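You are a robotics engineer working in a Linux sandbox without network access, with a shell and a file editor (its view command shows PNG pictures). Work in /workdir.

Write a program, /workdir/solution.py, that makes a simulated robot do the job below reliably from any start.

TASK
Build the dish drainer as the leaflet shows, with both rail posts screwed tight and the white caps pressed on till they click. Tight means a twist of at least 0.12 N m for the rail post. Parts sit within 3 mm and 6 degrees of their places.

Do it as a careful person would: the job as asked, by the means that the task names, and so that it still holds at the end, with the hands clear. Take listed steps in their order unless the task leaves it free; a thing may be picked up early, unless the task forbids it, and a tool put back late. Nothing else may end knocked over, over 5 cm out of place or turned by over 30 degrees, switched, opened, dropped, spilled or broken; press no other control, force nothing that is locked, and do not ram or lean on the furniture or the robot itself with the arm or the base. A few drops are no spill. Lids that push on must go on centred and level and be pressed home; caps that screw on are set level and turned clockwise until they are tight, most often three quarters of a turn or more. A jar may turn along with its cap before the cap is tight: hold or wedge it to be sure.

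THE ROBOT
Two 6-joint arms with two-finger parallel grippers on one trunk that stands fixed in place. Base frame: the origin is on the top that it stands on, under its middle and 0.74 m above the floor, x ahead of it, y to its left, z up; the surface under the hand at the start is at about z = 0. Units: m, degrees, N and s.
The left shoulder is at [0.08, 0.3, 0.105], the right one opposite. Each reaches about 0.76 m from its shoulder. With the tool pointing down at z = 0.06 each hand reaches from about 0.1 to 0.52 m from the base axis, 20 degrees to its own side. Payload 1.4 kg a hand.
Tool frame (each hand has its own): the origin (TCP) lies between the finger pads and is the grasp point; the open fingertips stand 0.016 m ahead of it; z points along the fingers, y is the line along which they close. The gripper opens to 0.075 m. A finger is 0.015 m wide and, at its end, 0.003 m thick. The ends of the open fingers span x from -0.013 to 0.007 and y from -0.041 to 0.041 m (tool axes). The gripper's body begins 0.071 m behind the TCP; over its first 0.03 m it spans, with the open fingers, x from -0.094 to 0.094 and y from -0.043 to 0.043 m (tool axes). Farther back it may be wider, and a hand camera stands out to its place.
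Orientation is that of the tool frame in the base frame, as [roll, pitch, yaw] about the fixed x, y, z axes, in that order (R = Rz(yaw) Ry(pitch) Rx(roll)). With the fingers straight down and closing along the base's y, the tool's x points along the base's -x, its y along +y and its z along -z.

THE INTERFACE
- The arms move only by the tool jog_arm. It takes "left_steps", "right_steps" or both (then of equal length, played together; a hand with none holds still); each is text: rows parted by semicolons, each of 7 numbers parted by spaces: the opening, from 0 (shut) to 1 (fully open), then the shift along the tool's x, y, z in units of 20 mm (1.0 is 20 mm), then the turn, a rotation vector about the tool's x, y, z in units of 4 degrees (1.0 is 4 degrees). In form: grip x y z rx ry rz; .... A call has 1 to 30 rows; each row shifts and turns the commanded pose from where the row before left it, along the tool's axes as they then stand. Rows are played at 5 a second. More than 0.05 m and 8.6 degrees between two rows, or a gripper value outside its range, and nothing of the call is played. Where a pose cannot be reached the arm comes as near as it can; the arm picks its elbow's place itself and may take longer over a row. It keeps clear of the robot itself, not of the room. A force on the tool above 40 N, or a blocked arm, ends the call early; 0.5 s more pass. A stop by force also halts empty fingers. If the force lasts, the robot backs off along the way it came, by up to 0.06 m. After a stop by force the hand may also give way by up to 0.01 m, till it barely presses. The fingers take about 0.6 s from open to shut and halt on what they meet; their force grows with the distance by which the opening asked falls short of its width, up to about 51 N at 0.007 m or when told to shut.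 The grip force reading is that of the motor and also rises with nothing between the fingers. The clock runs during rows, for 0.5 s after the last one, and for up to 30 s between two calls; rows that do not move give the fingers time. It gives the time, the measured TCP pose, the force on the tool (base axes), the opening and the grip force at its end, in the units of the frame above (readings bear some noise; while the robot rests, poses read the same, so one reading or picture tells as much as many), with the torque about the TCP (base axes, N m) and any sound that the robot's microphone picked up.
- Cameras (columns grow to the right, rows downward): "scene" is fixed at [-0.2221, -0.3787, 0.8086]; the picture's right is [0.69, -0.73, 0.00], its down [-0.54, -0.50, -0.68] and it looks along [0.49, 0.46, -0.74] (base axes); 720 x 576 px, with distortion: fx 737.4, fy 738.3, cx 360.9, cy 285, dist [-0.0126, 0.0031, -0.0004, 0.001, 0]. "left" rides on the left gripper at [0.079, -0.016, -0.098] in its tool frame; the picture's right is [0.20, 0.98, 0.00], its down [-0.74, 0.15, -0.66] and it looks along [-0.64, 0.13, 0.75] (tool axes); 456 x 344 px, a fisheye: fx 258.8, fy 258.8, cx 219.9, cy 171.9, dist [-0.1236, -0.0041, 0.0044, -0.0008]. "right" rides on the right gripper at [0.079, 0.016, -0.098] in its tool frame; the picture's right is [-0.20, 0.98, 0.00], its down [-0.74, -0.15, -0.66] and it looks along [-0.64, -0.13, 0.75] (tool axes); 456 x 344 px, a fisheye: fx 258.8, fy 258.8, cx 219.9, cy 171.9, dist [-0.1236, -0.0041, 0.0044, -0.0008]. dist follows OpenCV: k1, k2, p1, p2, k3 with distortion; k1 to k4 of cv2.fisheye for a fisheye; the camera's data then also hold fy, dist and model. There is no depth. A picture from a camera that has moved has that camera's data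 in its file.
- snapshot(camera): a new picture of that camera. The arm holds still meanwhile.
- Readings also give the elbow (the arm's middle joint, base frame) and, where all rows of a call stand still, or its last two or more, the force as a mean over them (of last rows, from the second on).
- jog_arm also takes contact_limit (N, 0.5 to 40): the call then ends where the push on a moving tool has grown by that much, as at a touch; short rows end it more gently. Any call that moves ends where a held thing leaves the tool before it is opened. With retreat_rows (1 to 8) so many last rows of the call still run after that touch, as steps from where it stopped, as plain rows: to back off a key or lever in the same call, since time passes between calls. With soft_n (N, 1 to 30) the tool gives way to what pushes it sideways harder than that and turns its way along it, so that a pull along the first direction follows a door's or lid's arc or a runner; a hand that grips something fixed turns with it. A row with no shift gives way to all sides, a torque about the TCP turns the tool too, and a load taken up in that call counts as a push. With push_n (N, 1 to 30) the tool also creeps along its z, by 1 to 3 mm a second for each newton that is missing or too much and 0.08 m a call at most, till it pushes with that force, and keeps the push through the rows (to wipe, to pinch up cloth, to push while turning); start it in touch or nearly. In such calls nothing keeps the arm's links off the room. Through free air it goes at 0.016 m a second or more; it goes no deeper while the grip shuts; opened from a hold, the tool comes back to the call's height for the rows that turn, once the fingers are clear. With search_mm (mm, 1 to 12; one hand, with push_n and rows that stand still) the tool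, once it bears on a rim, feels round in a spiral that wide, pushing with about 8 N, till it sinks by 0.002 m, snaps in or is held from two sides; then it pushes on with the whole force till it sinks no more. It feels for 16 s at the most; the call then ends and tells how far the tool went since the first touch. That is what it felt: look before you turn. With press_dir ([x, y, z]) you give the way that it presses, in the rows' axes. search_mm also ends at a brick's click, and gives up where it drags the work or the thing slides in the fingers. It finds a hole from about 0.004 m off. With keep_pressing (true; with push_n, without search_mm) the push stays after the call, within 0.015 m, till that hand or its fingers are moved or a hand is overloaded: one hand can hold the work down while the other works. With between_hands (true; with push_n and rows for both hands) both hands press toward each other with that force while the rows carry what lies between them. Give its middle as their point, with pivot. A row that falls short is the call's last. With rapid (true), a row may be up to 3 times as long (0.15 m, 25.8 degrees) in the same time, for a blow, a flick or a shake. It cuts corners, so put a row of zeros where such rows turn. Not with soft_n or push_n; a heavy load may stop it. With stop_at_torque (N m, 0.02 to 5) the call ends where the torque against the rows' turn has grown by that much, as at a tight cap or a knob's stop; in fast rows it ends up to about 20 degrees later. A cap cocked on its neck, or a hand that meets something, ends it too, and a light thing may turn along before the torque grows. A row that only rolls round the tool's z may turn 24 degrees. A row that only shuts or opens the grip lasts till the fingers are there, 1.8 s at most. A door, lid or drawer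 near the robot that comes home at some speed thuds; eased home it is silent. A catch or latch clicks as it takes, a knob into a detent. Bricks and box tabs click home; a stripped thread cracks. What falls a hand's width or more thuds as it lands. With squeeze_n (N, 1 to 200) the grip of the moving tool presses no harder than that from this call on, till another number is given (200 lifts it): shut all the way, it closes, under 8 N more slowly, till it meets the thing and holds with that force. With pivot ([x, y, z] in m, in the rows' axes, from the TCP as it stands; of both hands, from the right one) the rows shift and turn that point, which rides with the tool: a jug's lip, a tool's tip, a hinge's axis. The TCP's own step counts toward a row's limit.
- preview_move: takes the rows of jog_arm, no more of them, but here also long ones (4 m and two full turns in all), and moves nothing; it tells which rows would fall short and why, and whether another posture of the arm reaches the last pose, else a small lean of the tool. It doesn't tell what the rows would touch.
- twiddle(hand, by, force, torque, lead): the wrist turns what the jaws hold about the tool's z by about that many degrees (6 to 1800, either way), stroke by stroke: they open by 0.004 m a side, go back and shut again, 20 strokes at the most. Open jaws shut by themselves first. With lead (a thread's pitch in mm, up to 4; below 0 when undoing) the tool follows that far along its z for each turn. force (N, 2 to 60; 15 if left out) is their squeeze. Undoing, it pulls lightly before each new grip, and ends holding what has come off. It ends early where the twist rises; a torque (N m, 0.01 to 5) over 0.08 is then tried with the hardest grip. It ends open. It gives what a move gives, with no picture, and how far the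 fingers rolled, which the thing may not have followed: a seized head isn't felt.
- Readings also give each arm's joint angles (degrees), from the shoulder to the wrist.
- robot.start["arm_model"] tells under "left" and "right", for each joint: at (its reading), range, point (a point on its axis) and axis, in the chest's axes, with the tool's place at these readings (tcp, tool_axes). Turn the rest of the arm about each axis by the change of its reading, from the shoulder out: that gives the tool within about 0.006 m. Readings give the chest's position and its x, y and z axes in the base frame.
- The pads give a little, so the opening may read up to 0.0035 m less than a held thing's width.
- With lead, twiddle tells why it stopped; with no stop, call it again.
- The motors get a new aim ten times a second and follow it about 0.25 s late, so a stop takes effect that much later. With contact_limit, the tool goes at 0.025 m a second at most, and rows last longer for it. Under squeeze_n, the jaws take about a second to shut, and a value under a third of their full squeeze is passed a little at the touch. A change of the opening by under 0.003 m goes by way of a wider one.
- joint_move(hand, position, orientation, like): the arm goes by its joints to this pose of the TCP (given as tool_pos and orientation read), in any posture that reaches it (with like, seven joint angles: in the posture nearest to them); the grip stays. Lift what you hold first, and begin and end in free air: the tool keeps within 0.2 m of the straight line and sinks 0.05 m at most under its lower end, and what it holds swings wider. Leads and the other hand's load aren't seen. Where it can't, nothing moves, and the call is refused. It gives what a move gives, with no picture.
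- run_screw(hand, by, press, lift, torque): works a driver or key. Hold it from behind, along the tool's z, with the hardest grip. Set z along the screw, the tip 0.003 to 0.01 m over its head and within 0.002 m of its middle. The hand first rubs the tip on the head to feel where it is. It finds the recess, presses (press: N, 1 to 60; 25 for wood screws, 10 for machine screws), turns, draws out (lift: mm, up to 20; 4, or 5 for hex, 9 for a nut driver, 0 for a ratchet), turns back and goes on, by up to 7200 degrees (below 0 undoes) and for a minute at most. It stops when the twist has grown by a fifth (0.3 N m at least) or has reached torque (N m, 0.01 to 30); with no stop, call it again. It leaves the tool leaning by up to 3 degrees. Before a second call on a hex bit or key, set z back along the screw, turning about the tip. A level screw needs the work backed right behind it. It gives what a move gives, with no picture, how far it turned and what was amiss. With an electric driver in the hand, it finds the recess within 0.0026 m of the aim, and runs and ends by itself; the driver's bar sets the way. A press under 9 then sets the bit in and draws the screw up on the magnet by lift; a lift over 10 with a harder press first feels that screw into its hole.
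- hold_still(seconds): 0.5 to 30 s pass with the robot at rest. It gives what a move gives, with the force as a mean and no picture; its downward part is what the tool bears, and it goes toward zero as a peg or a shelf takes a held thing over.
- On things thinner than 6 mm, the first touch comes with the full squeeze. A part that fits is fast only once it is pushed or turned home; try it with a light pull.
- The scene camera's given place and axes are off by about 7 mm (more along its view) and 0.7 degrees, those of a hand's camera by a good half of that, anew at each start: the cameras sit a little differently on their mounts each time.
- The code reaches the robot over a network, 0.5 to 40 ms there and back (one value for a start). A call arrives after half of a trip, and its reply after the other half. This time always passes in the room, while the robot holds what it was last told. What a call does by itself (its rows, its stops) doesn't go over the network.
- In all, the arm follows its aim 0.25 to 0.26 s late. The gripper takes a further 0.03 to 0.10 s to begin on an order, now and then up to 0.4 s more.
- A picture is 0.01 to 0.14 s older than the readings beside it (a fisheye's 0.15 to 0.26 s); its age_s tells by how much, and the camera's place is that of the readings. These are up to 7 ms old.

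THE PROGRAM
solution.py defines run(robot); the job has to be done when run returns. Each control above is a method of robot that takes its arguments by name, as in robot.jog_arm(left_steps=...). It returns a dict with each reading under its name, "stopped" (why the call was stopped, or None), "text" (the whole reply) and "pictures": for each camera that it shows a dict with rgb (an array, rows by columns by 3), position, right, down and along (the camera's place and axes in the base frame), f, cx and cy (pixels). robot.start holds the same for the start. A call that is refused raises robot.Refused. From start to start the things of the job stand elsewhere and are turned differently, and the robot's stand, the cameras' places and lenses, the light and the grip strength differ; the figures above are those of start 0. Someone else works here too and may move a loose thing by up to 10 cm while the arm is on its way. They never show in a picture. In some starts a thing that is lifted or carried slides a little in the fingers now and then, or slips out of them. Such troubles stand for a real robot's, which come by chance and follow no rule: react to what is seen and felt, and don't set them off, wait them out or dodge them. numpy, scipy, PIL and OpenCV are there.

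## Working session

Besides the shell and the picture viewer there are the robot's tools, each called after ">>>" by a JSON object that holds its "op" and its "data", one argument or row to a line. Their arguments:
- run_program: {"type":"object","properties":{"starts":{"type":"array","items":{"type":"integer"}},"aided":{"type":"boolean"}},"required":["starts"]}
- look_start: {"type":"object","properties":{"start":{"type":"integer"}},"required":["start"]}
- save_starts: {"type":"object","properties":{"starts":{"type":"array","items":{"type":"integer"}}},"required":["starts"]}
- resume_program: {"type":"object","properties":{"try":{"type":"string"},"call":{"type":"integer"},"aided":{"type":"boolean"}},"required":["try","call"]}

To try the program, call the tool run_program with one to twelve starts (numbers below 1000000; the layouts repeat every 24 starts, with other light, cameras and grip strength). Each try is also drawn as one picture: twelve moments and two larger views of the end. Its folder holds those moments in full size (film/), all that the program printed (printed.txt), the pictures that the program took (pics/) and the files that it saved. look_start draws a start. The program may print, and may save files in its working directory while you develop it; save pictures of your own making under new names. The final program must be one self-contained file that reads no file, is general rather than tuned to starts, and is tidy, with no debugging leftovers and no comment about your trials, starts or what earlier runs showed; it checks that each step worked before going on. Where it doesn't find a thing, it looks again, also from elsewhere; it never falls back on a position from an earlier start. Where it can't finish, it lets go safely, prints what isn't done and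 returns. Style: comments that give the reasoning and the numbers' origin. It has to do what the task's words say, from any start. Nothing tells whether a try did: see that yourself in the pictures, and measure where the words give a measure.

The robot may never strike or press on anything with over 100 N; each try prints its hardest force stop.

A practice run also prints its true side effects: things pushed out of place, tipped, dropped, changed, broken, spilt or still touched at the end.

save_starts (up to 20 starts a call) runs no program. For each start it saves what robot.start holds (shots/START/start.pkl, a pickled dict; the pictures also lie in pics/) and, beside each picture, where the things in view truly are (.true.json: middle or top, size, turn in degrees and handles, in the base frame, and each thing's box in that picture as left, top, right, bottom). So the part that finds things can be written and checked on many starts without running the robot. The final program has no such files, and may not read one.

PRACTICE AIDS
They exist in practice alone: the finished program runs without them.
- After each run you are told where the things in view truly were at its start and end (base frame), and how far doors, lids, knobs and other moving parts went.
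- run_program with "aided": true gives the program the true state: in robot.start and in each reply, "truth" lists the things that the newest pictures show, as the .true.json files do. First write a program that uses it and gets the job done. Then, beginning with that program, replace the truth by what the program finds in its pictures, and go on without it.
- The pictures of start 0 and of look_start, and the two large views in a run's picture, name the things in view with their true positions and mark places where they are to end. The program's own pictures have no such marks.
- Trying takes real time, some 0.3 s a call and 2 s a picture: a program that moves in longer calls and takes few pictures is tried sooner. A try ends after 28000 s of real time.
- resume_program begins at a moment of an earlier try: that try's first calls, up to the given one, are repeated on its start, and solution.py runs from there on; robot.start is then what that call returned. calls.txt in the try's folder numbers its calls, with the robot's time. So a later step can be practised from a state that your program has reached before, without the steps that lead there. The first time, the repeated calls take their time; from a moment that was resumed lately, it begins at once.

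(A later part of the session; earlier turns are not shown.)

View /workdir/v/m.png

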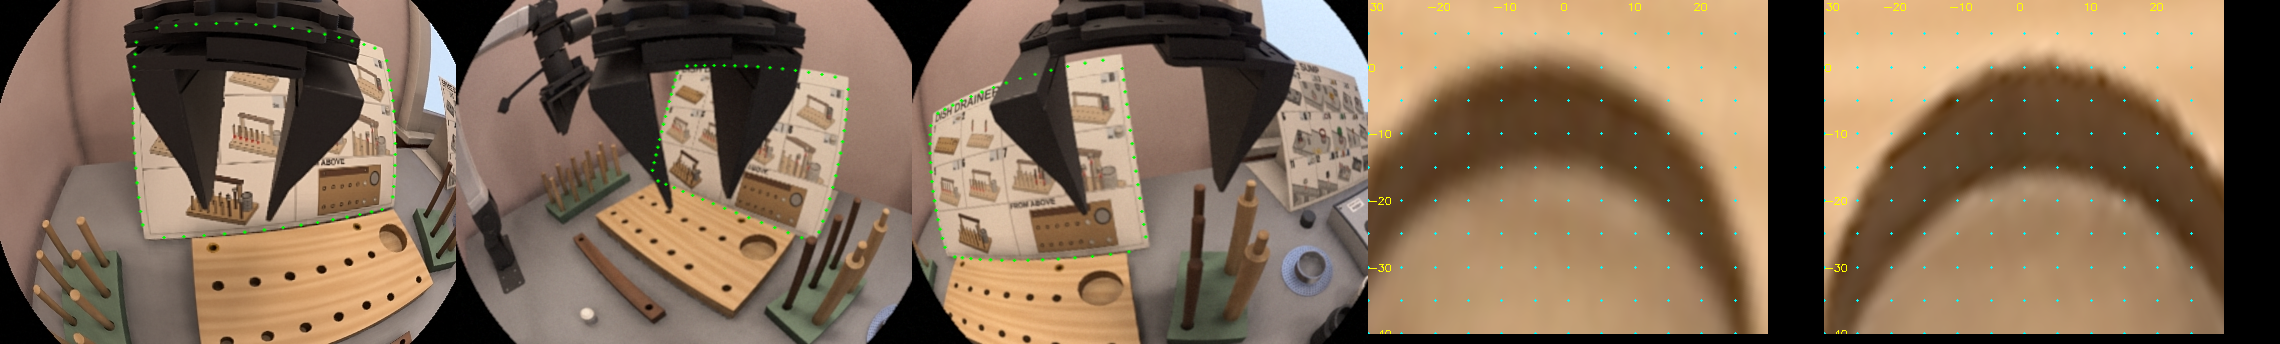

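```bash
cd /workdir && ls && wc -l src/* dev/*
```

```text
__pycache__
build.sh
cal.pkl
dev
kin.py
mont.py
old
pics
runs
shots
solution.py
src
start0
v
vis0.py
      89 src/10_geom.py
     145 src/20_view.py
     195 src/30_arm.py
     149 src/40_base.py
      21 src/50_parts.py
      46 dev/e1.py
       9 dev/e2.py
      16 dev/e3.py
      21 dev/e4.py
      37 dev/e5.py
      32 dev/e6.py
      12 dev/e7.py
      56 dev/fing.py
      69 dev/h.py
      52 dev/logwrap.py
      58 dev/off.py
   17364 dev/v8.pkl
   18371 total
```

```bash
cd /workdir && cat build.sh && cat src/0* src/10_geom.py src/20_view.py
```

```text
#!/bin/sh
cd /workdir; if [ -n "$1" ]; then cat src/*.py dev/logwrap.py "$@" > solution.py; else cat src/*.py > solution.py; fi; python3 -m py_compile solution.py
import itertools

import cv2
import numpy as np
from scipy.ndimage import map_coordinates
from scipy.spatial.transform import Rotation

MM = 0.001
DEG = np.pi / 180
EX, EY, EZ = np.eye(3)


# ---------------------------------------------------------------- geometry
# Poses are 4 x 4 matrices; every helper also takes stacks of them.

def norm(v):
    return np.linalg.norm(v, axis=-1)


def unit(v):
    return v / (norm(v)[..., None] + 1e-12)


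def wrap(angle):
    return (angle + np.pi) % (2 * np.pi) - np.pi


def pose(position=(0, 0, 0), turn=np.eye(3)):
    position, turn = np.asarray(position, float), np.asarray(turn, float)
    T = np.zeros(np.broadcast_shapes(position.shape[:-1], turn.shape[:-2]) + (4, 4))
    T[..., :3, :3], T[..., :3, 3], T[..., 3, 3] = turn, position, 1
    return T


def shift(x=0.0, y=0.0, z=0.0):
    return pose(np.stack(np.broadcast_arrays(x, y, z), -1))


def spin(axis, angle):
    """A turn about the x (0), y (1) or z (2) axis."""
    i, j = (axis + 1) % 3, (axis + 2) % 3
    T = np.tile(np.eye(4), np.shape(angle) + (1, 1))
    T[..., i, i] = T[..., j, j] = np.cos(angle)
    T[..., j, i] = np.sin(angle)
    T[..., i, j] = -T[..., j, i]
    return T


def nudge(v):
    """The pose of six numbers: a shift, then a rotation vector."""
    return pose(v[:3], cv2.Rodrigues(np.array(v[3:6], float))[0])


def turn_of(T):
    return Rotation.from_matrix(T[..., :3, :3]).as_rotvec()


def inverse(T):
    back = np.swapaxes(T[..., :3, :3], -1, -2)
    return pose(-(back @ T[..., :3, 3:])[..., 0], back)


def apply(T, points):
    points = np.asarray(points, float)
    if points.ndim == 1:
        return T[..., :3, :3] @ points + T[..., :3, 3]
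    return points @ np.swapaxes(T[..., :3, :3], -1, -2) + T[..., None, :3, 3]


def flat_pose(x, y, yaw, z=0.0):
    return shift(x, y, z) @ spin(2, yaw)


def yaw_of(T):
    return np.arctan2(T[..., 1, 0], T[..., 0, 0])


def circle(radius, count, z=0.0):
    a = np.arange(count) * 2 * np.pi / count
    return np.stack([radius * np.cos(a), radius * np.sin(a), np.full(count, z)], -1)


def grid(*axes):
    return np.stack(np.meshgrid(*axes, indexing="ij"), -1).reshape(-1, len(axes))


def jacobian(function, x, step=1e-6):
    value = function(x)
    return value, np.stack([(function(x + step * e) - value) / step for e in np.eye(len(x))], -1)


# ---------------------------------------------------------------- pictures

EDGE_NOISE = 0.5    # px; edges scatter by 0.1 to 0.2 px, but neighbouring ones err together


class View:
    """A picture with its lens and the camera's pose (x right, y down, z along the view)."""

    def __init__(self, picture):
        self.rgb = np.asarray(picture["rgb"], np.float32)
        self.focal = np.array([picture["f"], picture.get("fy", picture["f"])])
        self.centre = np.array([picture["cx"], picture["cy"]])
        self.fisheye = picture.get("model") == "fisheye"
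        self.dist = np.asarray(picture.get("dist", np.zeros(5)), float)
        axes = np.array([picture["right"], picture["down"], picture["along"]], float).T
        self.pose = pose(picture["position"], Rotation.from_matrix(axes).as_matrix())
        self.size = np.array(self.rgb.shape[1::-1])
        self.smooth = cv2.GaussianBlur(self.rgb, (0, 0), 0.7)
        self.arm = None
        # Where the room shows: off the border and, for a fisheye, inside its image circle.
        self.open = np.zeros(self.rgb.shape[:2], np.uint8)
        self.open[3:-3, 3:-3] = 1
        if self.fisheye:
            rows, columns = np.indices(self.open.shape)
            self.open[np.hypot(columns - self.centre[0], rows - self.centre[1]) > 0.89 * self.focal[0]] = 0

    @property
    def eye(self):
        return self.pose[:3, 3]

    def lens(self, points):
        """Pixels of points given in the camera's axes."""
        k = self.dist
        if self.fisheye:
            r = np.hypot(points[..., 0], points[..., 1]) + 1e-12
            t = np.minimum(np.arctan2(r, points[..., 2]), 1.5)
            s = t * t
            scale = t * (1 + s * (k[0] + s * (k[1] + s * (k[2] + s * k[3])))) / r
            return self.centre + self.focal * points[..., :2] * scale[..., None]
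        depth = np.maximum(points[..., 2], 0.05)
        x, y = points[..., 0] / depth, points[..., 1] / depth
        s = np.minimum(x * x + y * y, 1.5)
        g = 1 + s * (k[0] + s * (k[1] + s * k[4]))
        return self.centre + self.focal * np.stack([x * g + 2 * k[2] * x * y + k[3] * (s + 2 * x * x),
                                                    y * g + 2 * k[3] * x * y + k[2] * (s + 2 * y * y)], -1)

    def project(self, points):
        return self.lens((np.asarray(points) - self.eye) @ self.pose[:3, :3])

    def shows(self, pixels):
        at = np.clip(np.round(pixels), 0, self.size - 1).astype(int)
        return self.open[at[..., 1], at[..., 0]] > 0

    def rays(self, pixels):
        """Unit directions, in base axes, of pixels."""
        m = (np.asarray(pixels, float) - self.centre) / self.focal
        if self.fisheye:
            angles = np.linspace(0, 1.5, 1500)
            radii = (self.lens(np.stack([np.sin(angles), 0 * angles, np.cos(angles)], -1)) - self.centre) / self.focal
            t = np.interp(norm(m), radii[:, 0], angles)[..., None]
            d = np.concatenate([unit(m) * np.sin(t), np.cos(t)], -1)
        else:
            d = np.concatenate([m, np.ones_like(m[..., :1])], -1)
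            for _ in range(6):
                d[..., :2] += m - (self.lens(d) - self.centre) / self.focal
        return unit(d) @ self.pose[:3, :3].T

    def on_level(self, pixels, z):
        """Where the rays of these pixels come down to the height z."""
        d = self.rays(pixels)
        return self.eye + d * ((z - self.eye[2]) / np.minimum(d[..., 2], -1e-3))[..., None]


def sample(image, pixels):
    """Bilinear values of an image at pixels; a last axis of channels is kept."""
    at = [pixels[..., 1], pixels[..., 0]]
    if image.ndim == 2:
        return map_coordinates(image, at, order=1, mode="nearest")
    return np.stack([map_coordinates(image[..., c], at, order=1, mode="nearest") for c in range(image.shape[2])], -1)


def edge_normals(view, points, tangents, outward):
    """Pixels of outline points, and the picture's unit normals that point off the thing."""
    pixels = view.project(points)
    along = unit(view.project(points + 1e-4 * tangents) - pixels)
    normals = np.stack([along[..., 1], -along[..., 0]], -1)
    side = ((view.project(points + 1e-4 * outward) - pixels) * normals).sum(-1)
    return pixels, normals * np.where(side < 0, -1, 1)[..., None]


def find_edges(view, pixels, normals, reach, likeness):
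    """The offset along each normal of the best colour edge near by, and a weight from 0 to 1 for it.

    likeness is an image that is high on the thing; only edges at which it falls outward count.
    """
    steps = np.arange(-reach - 1.5, reach + 1.51, 0.5)
    line = pixels[:, None] + steps[:, None] * normals[:, None]
    colour = sample(view.smooth, line)
    slope = norm(colour[:, 2:] - colour[:, :-2])
    before, peak, after = slope[:, :-2], slope[:, 1:-1], slope[:, 2:]
    steps, line = steps[2:-2], line[:, 2:-2]
    merit = np.where((peak >= before) & (peak > after) & (peak > 3), peak / (peak + 15), 0)
    if likeness is not None:
        fall = sample(likeness, line - 2 * normals[:, None]) - sample(likeness, line + 2 * normals[:, None])
        merit = merit * np.clip(fall / 0.15, 0, 1)
    rows, best = np.arange(len(pixels)), (merit * np.exp(-(steps / reach) ** 2)).argmax(1)
    before, peak, after = before[rows, best], peak[rows, best], after[rows, best]
    offset = steps[best] + np.clip(0.25 * (after - before) / np.maximum(2 * peak - before - after, 1e-6), -0.5, 0.5)
    return offset, merit[rows, best]


def fit_edges(view, outline, spread, likeness, reaches=(5, 3, 2, 1.5), start=None, usable=None):
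    """Fits the numbers x of outline(x) -> (points, tangents, outward) to the picture's edges.

    spread is how far each number may be from zero. Gives x, what the edges alone tell about x
    (an information matrix), and for each usable outline point whether an edge confirms it.
    """
    x = np.zeros(len(spread)) if start is None else np.array(start, float)
    prior = np.diag(np.asarray(spread, float) ** -2)
    for reach in reaches:
        points, tangents, outward = outline(x)
        pixels, normals = edge_normals(view, points, tangents, outward)
        seen = view.shows(pixels) if usable is None else view.shows(pixels) & usable(points)
        offset, merit = find_edges(view, pixels, normals, reach, likeness)
        edges, merit = pixels + offset[:, None] * normals, merit * seen
        miss, J = jacobian(lambda y: ((view.project(outline(y)[0]) - edges) * normals).sum(1), x)
        step = np.zeros(len(x))
        for width in (reach, 0.5 * reach, 0.25 * reach, 0.25 * reach):
            weight = merit / (1 + ((miss + J @ step) / width) ** 2) ** 2 / EDGE_NOISE ** 2
            information = J.T @ (weight[:, None] * J)
            step = -np.linalg.solve(information + prior, J.T @ (weight * miss) + prior @ x)
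        x = x + step
    return x, information, ((np.abs(miss + J @ step) < 1.0) & (merit > 0.15))[seen]


def best_shift(view, outline, shifts, likeness, usable=None):
    """Of several shifts of an outline, the one that has the thing inside it and something else outside."""
    points, tangents, outward = outline
    normals = edge_normals(view, points, tangents, outward)[1]
    pixels = view.project(points + shifts[:, None])
    fall = sample(likeness, pixels - 2 * normals) - sample(likeness, pixels + 2 * normals)
    seen = view.shows(pixels) if usable is None else view.shows(pixels) & usable(points)
    return shifts[(np.clip(fall, -0.3, 0.6) * seen).sum(1).argmax()]cat: 'src/0*': No such file or directory
```

```bash
cd /workdir && cat src/30_arm.py src/40_base.py src/50_parts.py
```

```text
# ---------------------------------------------------------------- the arms
# Joints here: azimuth, shoulder, elbow, wrist pitch, side tilt (0 when straight), roll.

DOWN = pose(turn=np.diag([-1.0, 1.0, -1.0]))
MAX_OPENING = 75 * MM
# How far a joint's aim may lie off before it overcomes its friction and moves.
DEAD_BAND = np.array([0.45, 1.2, 1.3, 1.3, 1.2, 1.2]) * DEG
# One finger's edges in mm (tool x, distance from its pad's face, tool z), fitted to hand camera pictures:
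# down the sloping far side, round the tip, and up the outside of the straight near side.
FINGER = np.array([(-56.4, 2.6, -43.8), (-17.2, -0.1, -0.9), (-4.2, -0.2, 13.8), (5.2, 0.0, 14.2),
                   (7.0, 2.1, 14.7), (7.1, 7.1, -13.5), (7.1, 21.6, -48.5), (4.1, 25.8, -52.2)]) * MM
FINGER_SAMPLES = (8, 5, 2, 1, 6, 8, 3)
# What makes the true hand differ from the one that is read, with the likely size of each: joint zeros,
# sag of four joints under gravity, link lengths, the foot's place and lean, the hand's place and lean.
ERROR_SPREAD = np.r_[np.array([1, 1.5, 1.5, 2.5, 2.5, 2.5]) * DEG, [1.0 * DEG] * 4, [2 * MM] * 3,
                     [6 * MM] * 3, [0.7 * DEG] * 2, [1 * MM] * 3, [0.25 * DEG] * 2]


def tool_pose(position, azimuth, pitch):
    """The hand pointing down, then pitched so that its fingers point toward the azimuth; the jaws stay level."""
    return pose(position) @ spin(2, azimuth) @ spin(1, -np.asarray(pitch)) @ DOWN


def finger_outline(opening):
    points, tangents, outward = [], [], []
    for side in (1, -1):
        corners = (FINGER + [0, opening / 2, 0]) * [1, side, 1]
        middle = np.array([-4 * MM, side * (opening / 2 + 4 * MM), -15 * MM])
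        for a, b, count in zip(corners, corners[1:], FINGER_SAMPLES):
            points.append(np.linspace(a, b, count + 2)[1:-1])
            tangents.append(np.tile(unit(b - a), (count, 1)))
            outward.append(unit(points[-1] - middle))
    return np.concatenate(points), np.concatenate(tangents), np.concatenate(outward)


class Arm:
    """One arm: its geometry, its calibration, and the calls that move it."""

    def __init__(self, robot, side):
        self.robot, self.side = robot, side
        model = robot.start["arm_model"][side]
        points = np.array(model["point"]) + robot.start["chest position"]
        at, ranges = np.array(model["at"]) * DEG, np.array(model["range"]) * DEG
        self.foot = np.r_[points[0, :2], 0.0]
        self.shoulder = shift(norm((points[1] - points[0])[:2]), 0, points[1, 2])
        upper, fore = points[3] - points[1], points[4] - points[3]
        tilt_axis = np.array(model["axis"][5])
        wrist = points[5] + tilt_axis * (tilt_axis @ (points[4] - points[5]))
        self.lengths = np.array([norm(upper), norm(fore), norm(wrist - points[4])])
        self.elbow_bend = np.arccos(unit(fore)[2]) - at[1] - at[3]
        self.reach = pose(np.array(model["tool_axes"]) @ (model["tcp"] - wrist + robot.start["chest position"]))
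        self.limits = np.array([np.sort(ranges[0] * model["axis"][0][2]), ranges[1], ranges[3], ranges[4],
                                ranges[5] - np.pi / 2, ranges[6]])
        self.error = np.zeros(len(ERROR_SPREAD))
        self.note(robot.start)
        self.mount = inverse(self.read) @ View(robot.start["pictures"][side]).pose
        self.aim, self.opening = self.q.copy(), MAX_OPENING
        self.held = None

    def frames(self, q, longer=np.zeros(3)):
        """Poses of the shoulder, elbow, wrist pitch joint, wrist centre and tool."""
        q, (upper, fore, hand) = np.moveaxis(np.asarray(q), -1, 0), self.lengths + longer
        shoulder = pose(self.foot) @ spin(2, q[0]) @ self.shoulder @ spin(1, q[1])
        elbow = shoulder @ shift(z=upper) @ spin(1, q[2] + self.elbow_bend)
        knuckle = elbow @ shift(z=fore) @ spin(1, q[3] - self.elbow_bend - np.pi)
        wrist = knuckle @ shift(z=-hand)
        return shoulder, elbow, knuckle, wrist, wrist @ spin(0, q[4]) @ spin(2, q[5]) @ DOWN @ self.reach

    def solve(self, T):
        """The joints at which the tool reads T; not-a-number where that is out of reach."""
        W = T @ inverse(self.reach) @ DOWN
        centre = W[..., :3, 3] - self.foot
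        azimuth = np.arctan2(centre[..., 1], centre[..., 0])
        R = spin(2, -azimuth) @ W
        lean = np.arctan2(R[..., 0, 2], R[..., 2, 2])
        tilt, roll = -np.arcsin(np.clip(R[..., 1, 2], -1, 1)), np.arctan2(R[..., 1, 0], R[..., 1, 1])
        upper, fore, hand = self.lengths
        out = norm(centre[..., :2]) + hand * np.sin(lean) - self.shoulder[0, 3]
        up = centre[..., 2] + hand * np.cos(lean) - self.shoulder[2, 3]
        cosine = (out ** 2 + up ** 2 - upper ** 2 - fore ** 2) / (2 * upper * fore)
        bend = np.arccos(np.where(np.abs(cosine) < 1, cosine, np.nan))
        shoulder = np.arctan2(out, up) - np.arctan2(fore * np.sin(bend), upper + fore * np.cos(bend))
        elbow = bend - self.elbow_bend
        return np.stack([azimuth, shoulder, elbow, wrap(lean + np.pi - shoulder - elbow), tilt, roll], -1)

    def true_pose(self, q, error=None):
        """Where the tool really is when the joints read q."""
        e = self.error if error is None else error
        shoulder, elbow, knuckle, wrist, tool = self.frames(q)
        weight = apply(tool, np.array([-0.04, 0, -0.1]))
        sag = np.zeros(np.shape(q))
        for joint, frame, axis, span in ((1, shoulder, 1, 0.3), (2, elbow, 1, 0.3), (3, knuckle, 1, 0.1),
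                                         (4, wrist, 0, 0.06)):
            lever = np.cross(weight - frame[..., :3, 3], -EZ)
            sag[..., joint] = e[5 + joint] * (lever * frame[..., :3, axis]).sum(-1) / span
        stand = pose(self.foot) @ nudge(np.r_[e[13:18], 0]) @ pose(-self.foot)
        return stand @ self.frames(q + e[:6] + sag, e[10:13])[-1] @ nudge(np.r_[e[18:23], 0])

    def joints_for(self, T):
        """The joint readings that put the tool really at T."""
        wanted = T
        for _ in range(4):
            q = self.solve(wanted)
            wanted = wanted @ inverse(self.true_pose(q)) @ T
        return self.solve(wanted)

    def room(self, q):
        """The angle left to the nearest joint limit; very negative out of reach."""
        return np.nan_to_num(np.minimum(q - self.limits[:, 0], self.limits[:, 1] - q).min(-1), nan=-9.0)

    def rates(self, q, point=np.zeros(3)):
        """How a point that rides with the tool shifts (three rows) and turns (three rows) with each joint."""
        T = self.frames(q + 1e-5 * np.eye(7, 6, -1))[-1]
        places = apply(T, point)
        return np.r_[(places[1:] - places[0]).T, turn_of(T[1:] @ inverse(T[0])).T] / 1e-5

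    @property
    def tool(self):
        return self.true_pose(self.q)

    def note(self, reply):
        turn = Rotation.from_euler("xyz", reply[self.side + "_orientation"], degrees=True).as_matrix()
        self.read = pose(reply[self.side + "_tool_pos"], turn)
        self.q = self.solve(self.read)
        self.width = reply[self.side + "_gripper_width"]
        self.force = np.array(reply[self.side + "_ft_force"])
        self.reply = reply
        return reply

    def rows(self, path, opening=None):
        """The jog rows that lead the aim through these joint angles, one row for each unless it is too long."""
        if opening is not None:
            self.opening = opening
        rows = []
        for q in path:
            step = inverse(self.frames(self.aim)[-1]) @ self.frames(q)[-1]
            count = int(max(norm(step[:3, 3]) / 0.04, norm(turn_of(step)) / (8 * DEG))) + 1
            T = self.frames(np.linspace(self.aim, q, count + 1))[-1]
            for step in inverse(T[:-1]) @ T[1:]:
                numbers = np.r_[self.opening / MAX_OPENING, step[:3, 3] / 0.02, turn_of(step) / (4 * DEG)]
                rows.append(" ".join(f"{n:.5f}" for n in numbers))
            self.aim = np.array(q)
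        return rows

    def jog(self, rows, **options):
        for first in range(0, len(rows), 30):
            steps = {self.side + "_steps": ";".join(rows[first:first + 30])}
            if self.note(self.robot.jog_arm(**steps, **options))["stopped"]:
                break
        return self.reply

    def anchor(self, q):
        """Goes to joint angles by an absolute move; rows are relative, so only this makes the aim known."""
        T = self.frames(q)[-1]
        angles = Rotation.from_matrix(T[:3, :3]).as_euler("xyz", degrees=True)
        self.note(self.robot.joint_move(hand=self.side, position=T[:3, 3].tolist(), orientation=angles.tolist()))
        self.aim = np.array(q)

    def view(self, picture):
        """A picture of this hand's camera with the calibrated pose, and with the gripper blanked out."""
        view = View(picture)
        view.arm, view.q, view.pose = self, self.q, self.mount
        for side in (1, -1):
            rim = (np.r_[FINGER, [(0.007, 0.028, -0.075), (-0.08, 0, -0.075)]] + [0, self.width / 2, 0]) * [1, side, 1]
            pad = np.array([(0.007, 0, 0.014), (0.007, 0, -0.075)]) + [0, side * self.width / 2, 0]
            for corners in (rim, np.r_[pad, rim[[8, 7, 6, 5, 4]]], np.r_[pad, rim[[9, 0, 1, 2]]]):
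                edge = np.linspace(corners, np.roll(corners, -1, 0), 6, axis=1).reshape(-1, 3)
                polygon = [np.round(view.project(edge)).astype(np.int32)]
                cv2.polylines(cv2.fillPoly(view.open, polygon, 0), polygon, True, 0, 5)
        body = view.project(np.linspace((0.007, -0.075, -0.059), (0.007, 0.075, -0.059), 20))
        cv2.fillPoly(view.open, [np.r_[body, body[[-1, 0]] + [0, 400]].astype(np.int32)], 0)
        view.pose = self.tool @ self.mount
        return view

    def look(self):
        return self.view(self.robot.snapshot(camera=self.side)["pictures"][self.side])

    def find_mount(self, picture):
        """Finds how the camera really sits on the hand, from where the fingers show in its picture."""
        view = View(picture)
        view.pose = inverse(self.read) @ view.pose
        dark = -np.log(view.smooth.max(2) + 10)
        points, tangents, outward = finger_outline(self.width)

        def moved(x):
            return pose(view.eye) @ nudge(x) @ pose(-view.eye)

        start = best_shift(view, (points, tangents, outward), grid(*[np.arange(-12, 12.1, 1.2) * MM] * 3), dark)
        x, _, hits = fit_edges(view, lambda x: (apply(moved(x), points), tangents, outward),
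                               [4 * MM] * 3 + [0.25 * DEG] * 3, dark, (3, 2, 1.5), np.r_[start, 0, 0, 0])
        if hits.mean() > 0.7:
            self.mount = inverse(moved(x)) @ view.pose
        return hits.mean() > 0.7


# ---------------------------------------------------------------- the base board
# Its frame: origin under its middle, x along it toward the cup's end, y toward the posts' side.

BOARD = np.array([320, 170, 28]) * MM
BACK_ROW, FRONT_ROW, GLASS_HOLES, POST_HOLES = range(0, 5), range(5, 10), range(10, 13), range(13, 15)
HOLES = np.array([(-135 + 40 * i, 15, 28) for i in range(5)] + [(-135 + 40 * i, -55, 28) for i in range(5)]
                 + [(65, 15, 28), (65, -60, 28), (130, -60, 28), (-135, 69, 28), (65, 69, 28)]) * MM
HOLE_RADIUS = 6.2 * MM
RECESS, RECESS_RADIUS = np.array([122, 30, 28]) * MM, 29 * MM


def join(*outlines):
    return tuple(np.concatenate(parts) for parts in zip(*outlines))


def placed(T, outline):
    return apply(T, outline[0]), outline[1] @ T[:3, :3].T, outline[2] @ T[:3, :3].T


def hole_outline(centre, radius, count=10):
    spokes = circle(1, count)
    return centre + radius * spokes, np.cross(EZ, spokes), -spokes


def line_outline(a, b, outward, spacing):
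    count = max(int(norm(b - a) / spacing), 2)
    return np.linspace(a, b, count + 2)[1:-1], np.tile(unit(b - a), (count, 1)), np.tile(outward, (count, 1))


def top_outline(size, spacing):
    corners = np.array([(1, 1, 2), (-1, 1, 2), (-1, -1, 2), (1, -1, 2), (1, 1, 2)]) * size / 2
    return join(*[line_outline(a, b, np.cross(unit(b - a), EZ), spacing) for a, b in zip(corners, corners[1:])])


def dark_spots(view):
    """Middles of the small dark blobs that have plain light wood all round them."""
    red = view.smooth[..., 0]
    around = cv2.morphologyEx(red, cv2.MORPH_CLOSE, cv2.getStructuringElement(cv2.MORPH_ELLIPSE, (27, 27)))
    count, labels, stats, _ = cv2.connectedComponentsWithStats((red < 0.65 * around).astype(np.uint8))
    spots = []
    for label in range(1, count):
        x, y, w, h, area = stats[label]
        if not 5 <= area <= 500 or area < 0.5 * w * h or min(x, y) < 4:
            continue
        window = np.s_[y - 4:y + h + 4, x - 4:x + w + 4]
        distance = cv2.distanceTransform((labels[window] != label).astype(np.uint8), cv2.DIST_L2, 3)
        ring = view.smooth[window][(distance > 2) & (distance <= 4)]
        colour = np.median(ring, 0)
        weight = np.clip((0.85 - red[window] / colour[0]) / 0.4, 0, 1) * (distance <= 2)
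        if colour[0] > 1.4 * colour[2] and ring[:, 0].std() < 0.14 * colour[0] and weight.sum() > 2:
            rows, columns = np.indices(weight.shape)
            spots.append(np.array([(weight * columns).sum(), (weight * rows).sum()]) / weight.sum() + [x - 4, y - 4])
    return np.reshape(spots, (-1, 2))


def match_holes(view):
    """The board's pose from its pattern of holes alone, wherever it lies, with the number of holes that agree."""
    spots = dark_spots(view)
    if len(spots) < 6:
        return None, 0
    seen, model = view.on_level(spots, BOARD[2]) @ [1, 1j, 0], HOLES @ [1, 1j, 0]
    # Every pair of spots laid on every pair of holes of about that distance gives a guess.
    (i, j), (a, b) = np.triu_indices(len(seen), 1), np.nonzero(1 - np.eye(len(model)))
    span = (seen[j] - seen[i])[:, None]
    turn = span / (model[b] - model[a])
    k, m = np.nonzero((np.abs(np.abs(turn) - 1) < 0.15) & (np.abs(span) > 0.06) & (np.abs(span) < 0.15))
    turn, origin = turn[k, m], seen[i[k]] - turn[k, m] * model[a[m]]
    gaps = np.abs((turn[:, None] * model + origin[:, None])[..., None] - seen)
    wood = view.smooth[..., 0] > 1.45 * view.smooth[..., 2]
    inner = top_outline(BOARD - [0.02, 0.02, 0], 0.02)[0]
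    prior = np.diag(np.array([0.1, 0.1, 0.012, 3 * DEG, 3 * DEG, 1]) ** -2.0)
    best, tried = (0, None, 0), set()
    for guess in np.argsort(-np.exp(-(gaps.min(2) / 0.008) ** 2).sum(1))[:300]:
        nearest, close = gaps[guess].argmin(1), gaps[guess].min(1) < 0.008
        key = tuple(np.where(close, nearest, -1))
        if key in tried or len(tried) >= 12:
            continue
        tried.add(key)
        T, x = flat_pose(origin[guess].real, origin[guess].imag, np.angle(turn[guess])), np.zeros(6)
        for gate in (6, 4, 2, 1.2, 1.2):
            miss, J = jacobian(lambda y: (view.project(apply(T @ nudge(y), HOLES)) - spots[nearest])[close].ravel(), x)
            x = x - np.linalg.solve(J.T @ J / EDGE_NOISE ** 2 + prior, J.T @ miss / EDGE_NOISE ** 2 + prior @ x)
            off = norm(view.project(apply(T @ nudge(x), HOLES))[:, None] - spots)
            nearest, close = off.argmin(1), off.min(1) < gate
        # The rows repeat every 40 mm; a guess that is one hole off has its margin off the wood.
        margin = view.project(apply(T @ nudge(x), inner))
        bare = (view.shows(margin) & (sample(wood.astype(float), margin) < 0.5)).sum()
        score = np.exp(-off.min(1) ** 2).sum() - 0.1 * x @ prior @ x - 0.1 * bare
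        if score > best[0]:
            best = (score, T @ nudge(x), close.sum())
    return best[1:]


class Calibration:
    """A Kalman filter for both arms' errors and the board's place, fed with the board's pose in hand pictures."""

    def __init__(self, arms, board):
        self.arms = arms
        self.state = np.r_[np.zeros(2 * len(ERROR_SPREAD)), board[:2, 3], yaw_of(board)]
        self.doubt = np.diag(np.r_[ERROR_SPREAD, ERROR_SPREAD, 0.1, 0.1, 0.5] ** 2)

    @property
    def board(self):
        return flat_pose(*self.state[-3:])

    def loosen(self, by):
        """Allows for the board having been pushed about this far since it was last seen."""
        self.doubt[-3:, -3:] += np.diag([by, by, by / 0.15]) ** 2

    def update(self, view, board, information):
        """Takes in one sighting; gives the board's pose in that view under the new calibration."""
        arm, n = view.arm, len(ERROR_SPREAD)
        index = np.r_[np.arange(n) + n * self.arms.index(arm), 2 * n + np.arange(3)]
        in_tool = arm.mount @ inverse(view.pose) @ board

        def miss(x):
            gap = inverse(arm.true_pose(view.q, x[:n]) @ nudge(x[-6:]) @ in_tool) @ flat_pose(*x[n:n + 3])
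            return np.r_[gap[:3, 3], turn_of(gap)]

        # What the error model cannot explain is about half a millimetre and a tenth of a degree at the tool.
        unexplained = np.diag([0.5 * MM] * 3 + [0.12 * DEG] * 3) ** 2
        sighting = np.linalg.inv(information + np.diag(np.array([0.03] * 3 + [0.2] * 3) ** -2.0))
        state = self.state
        for attempt in range(3):
            value, J = jacobian(miss, np.r_[state[index], np.zeros(6)])
            H = np.zeros((6, len(state)))
            H[:, index] = J[:, :-6]
            value = value + H @ (self.state - state)
            noise = sighting + J[:, -6:] @ unexplained @ J[:, -6:].T
            self.surprise = value @ np.linalg.solve(H @ self.doubt @ H.T + noise, value)
            if attempt == 1 and self.surprise > 30:
                self.loosen(0.05)
            gain = self.doubt @ H.T @ np.linalg.inv(H @ self.doubt @ H.T + noise)
            state = self.state - gain @ value
        self.state, self.doubt = state, self.doubt - gain @ H @ self.doubt
        for k, each in enumerate(self.arms):
            each.error = state[k * n:(k + 1) * n]
        view.pose = arm.true_pose(view.q) @ arm.mount
        return arm.true_pose(view.q) @ in_tool


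def fit_board(view, guess, empty=range(13), usable=None, reaches=(4, 2.5, 1.5)):
    shape = join(top_outline(BOARD, 0.012), *[hole_outline(HOLES[k], HOLE_RADIUS) for k in empty])
    likeness = np.log(np.maximum(view.smooth[..., 0] - view.smooth[..., 2], 0) + 15)
    x, information, hits = fit_edges(view, lambda x: placed(guess @ nudge(x), shape),
                                     [0.01, 0.01, 0.005, 1.5 * DEG, 1.5 * DEG, 3 * DEG], likeness, reaches, usable=usable)
    return guess @ nudge(x), information, hits


def rod_outline(eye, T, radius, low, high, ends=(True, True), spacing=5 * MM):
    """The outline, as the eye sees it, of a cylinder about the z axis of T."""
    x, y, z = apply(inverse(T), eye)
    toward, half = np.arctan2(y, x), np.arccos(min(radius / np.hypot(x, y), 1))
    return placed(T @ spin(2, toward), rod_shape(half, z, radius, low, high, ends, spacing))


def rod_shape(half, z, radius, low, high, ends, spacing):
    parts = []
    for angle in (half, -half):
        spoke = np.array([np.cos(angle), np.sin(angle), 0])
        parts.append(line_outline(radius * spoke + low * EZ, radius * spoke + high * EZ, spoke, spacing))
    for wanted, level, way in zip(ends, (low, high), (-1, 1)):
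        if wanted:
            face_shows = (z - level) * way > 0
            a = np.linspace(half, 2 * np.pi - half, 11) if face_shows else np.linspace(-half, half, 11)
            spokes = np.stack([np.cos(a), np.sin(a), 0 * a], -1)[1:-1]
            parts.append((radius * spokes + level * EZ, np.cross(EZ, spokes), 0.01 * spokes + way * EZ))
    return join(*parts)
```

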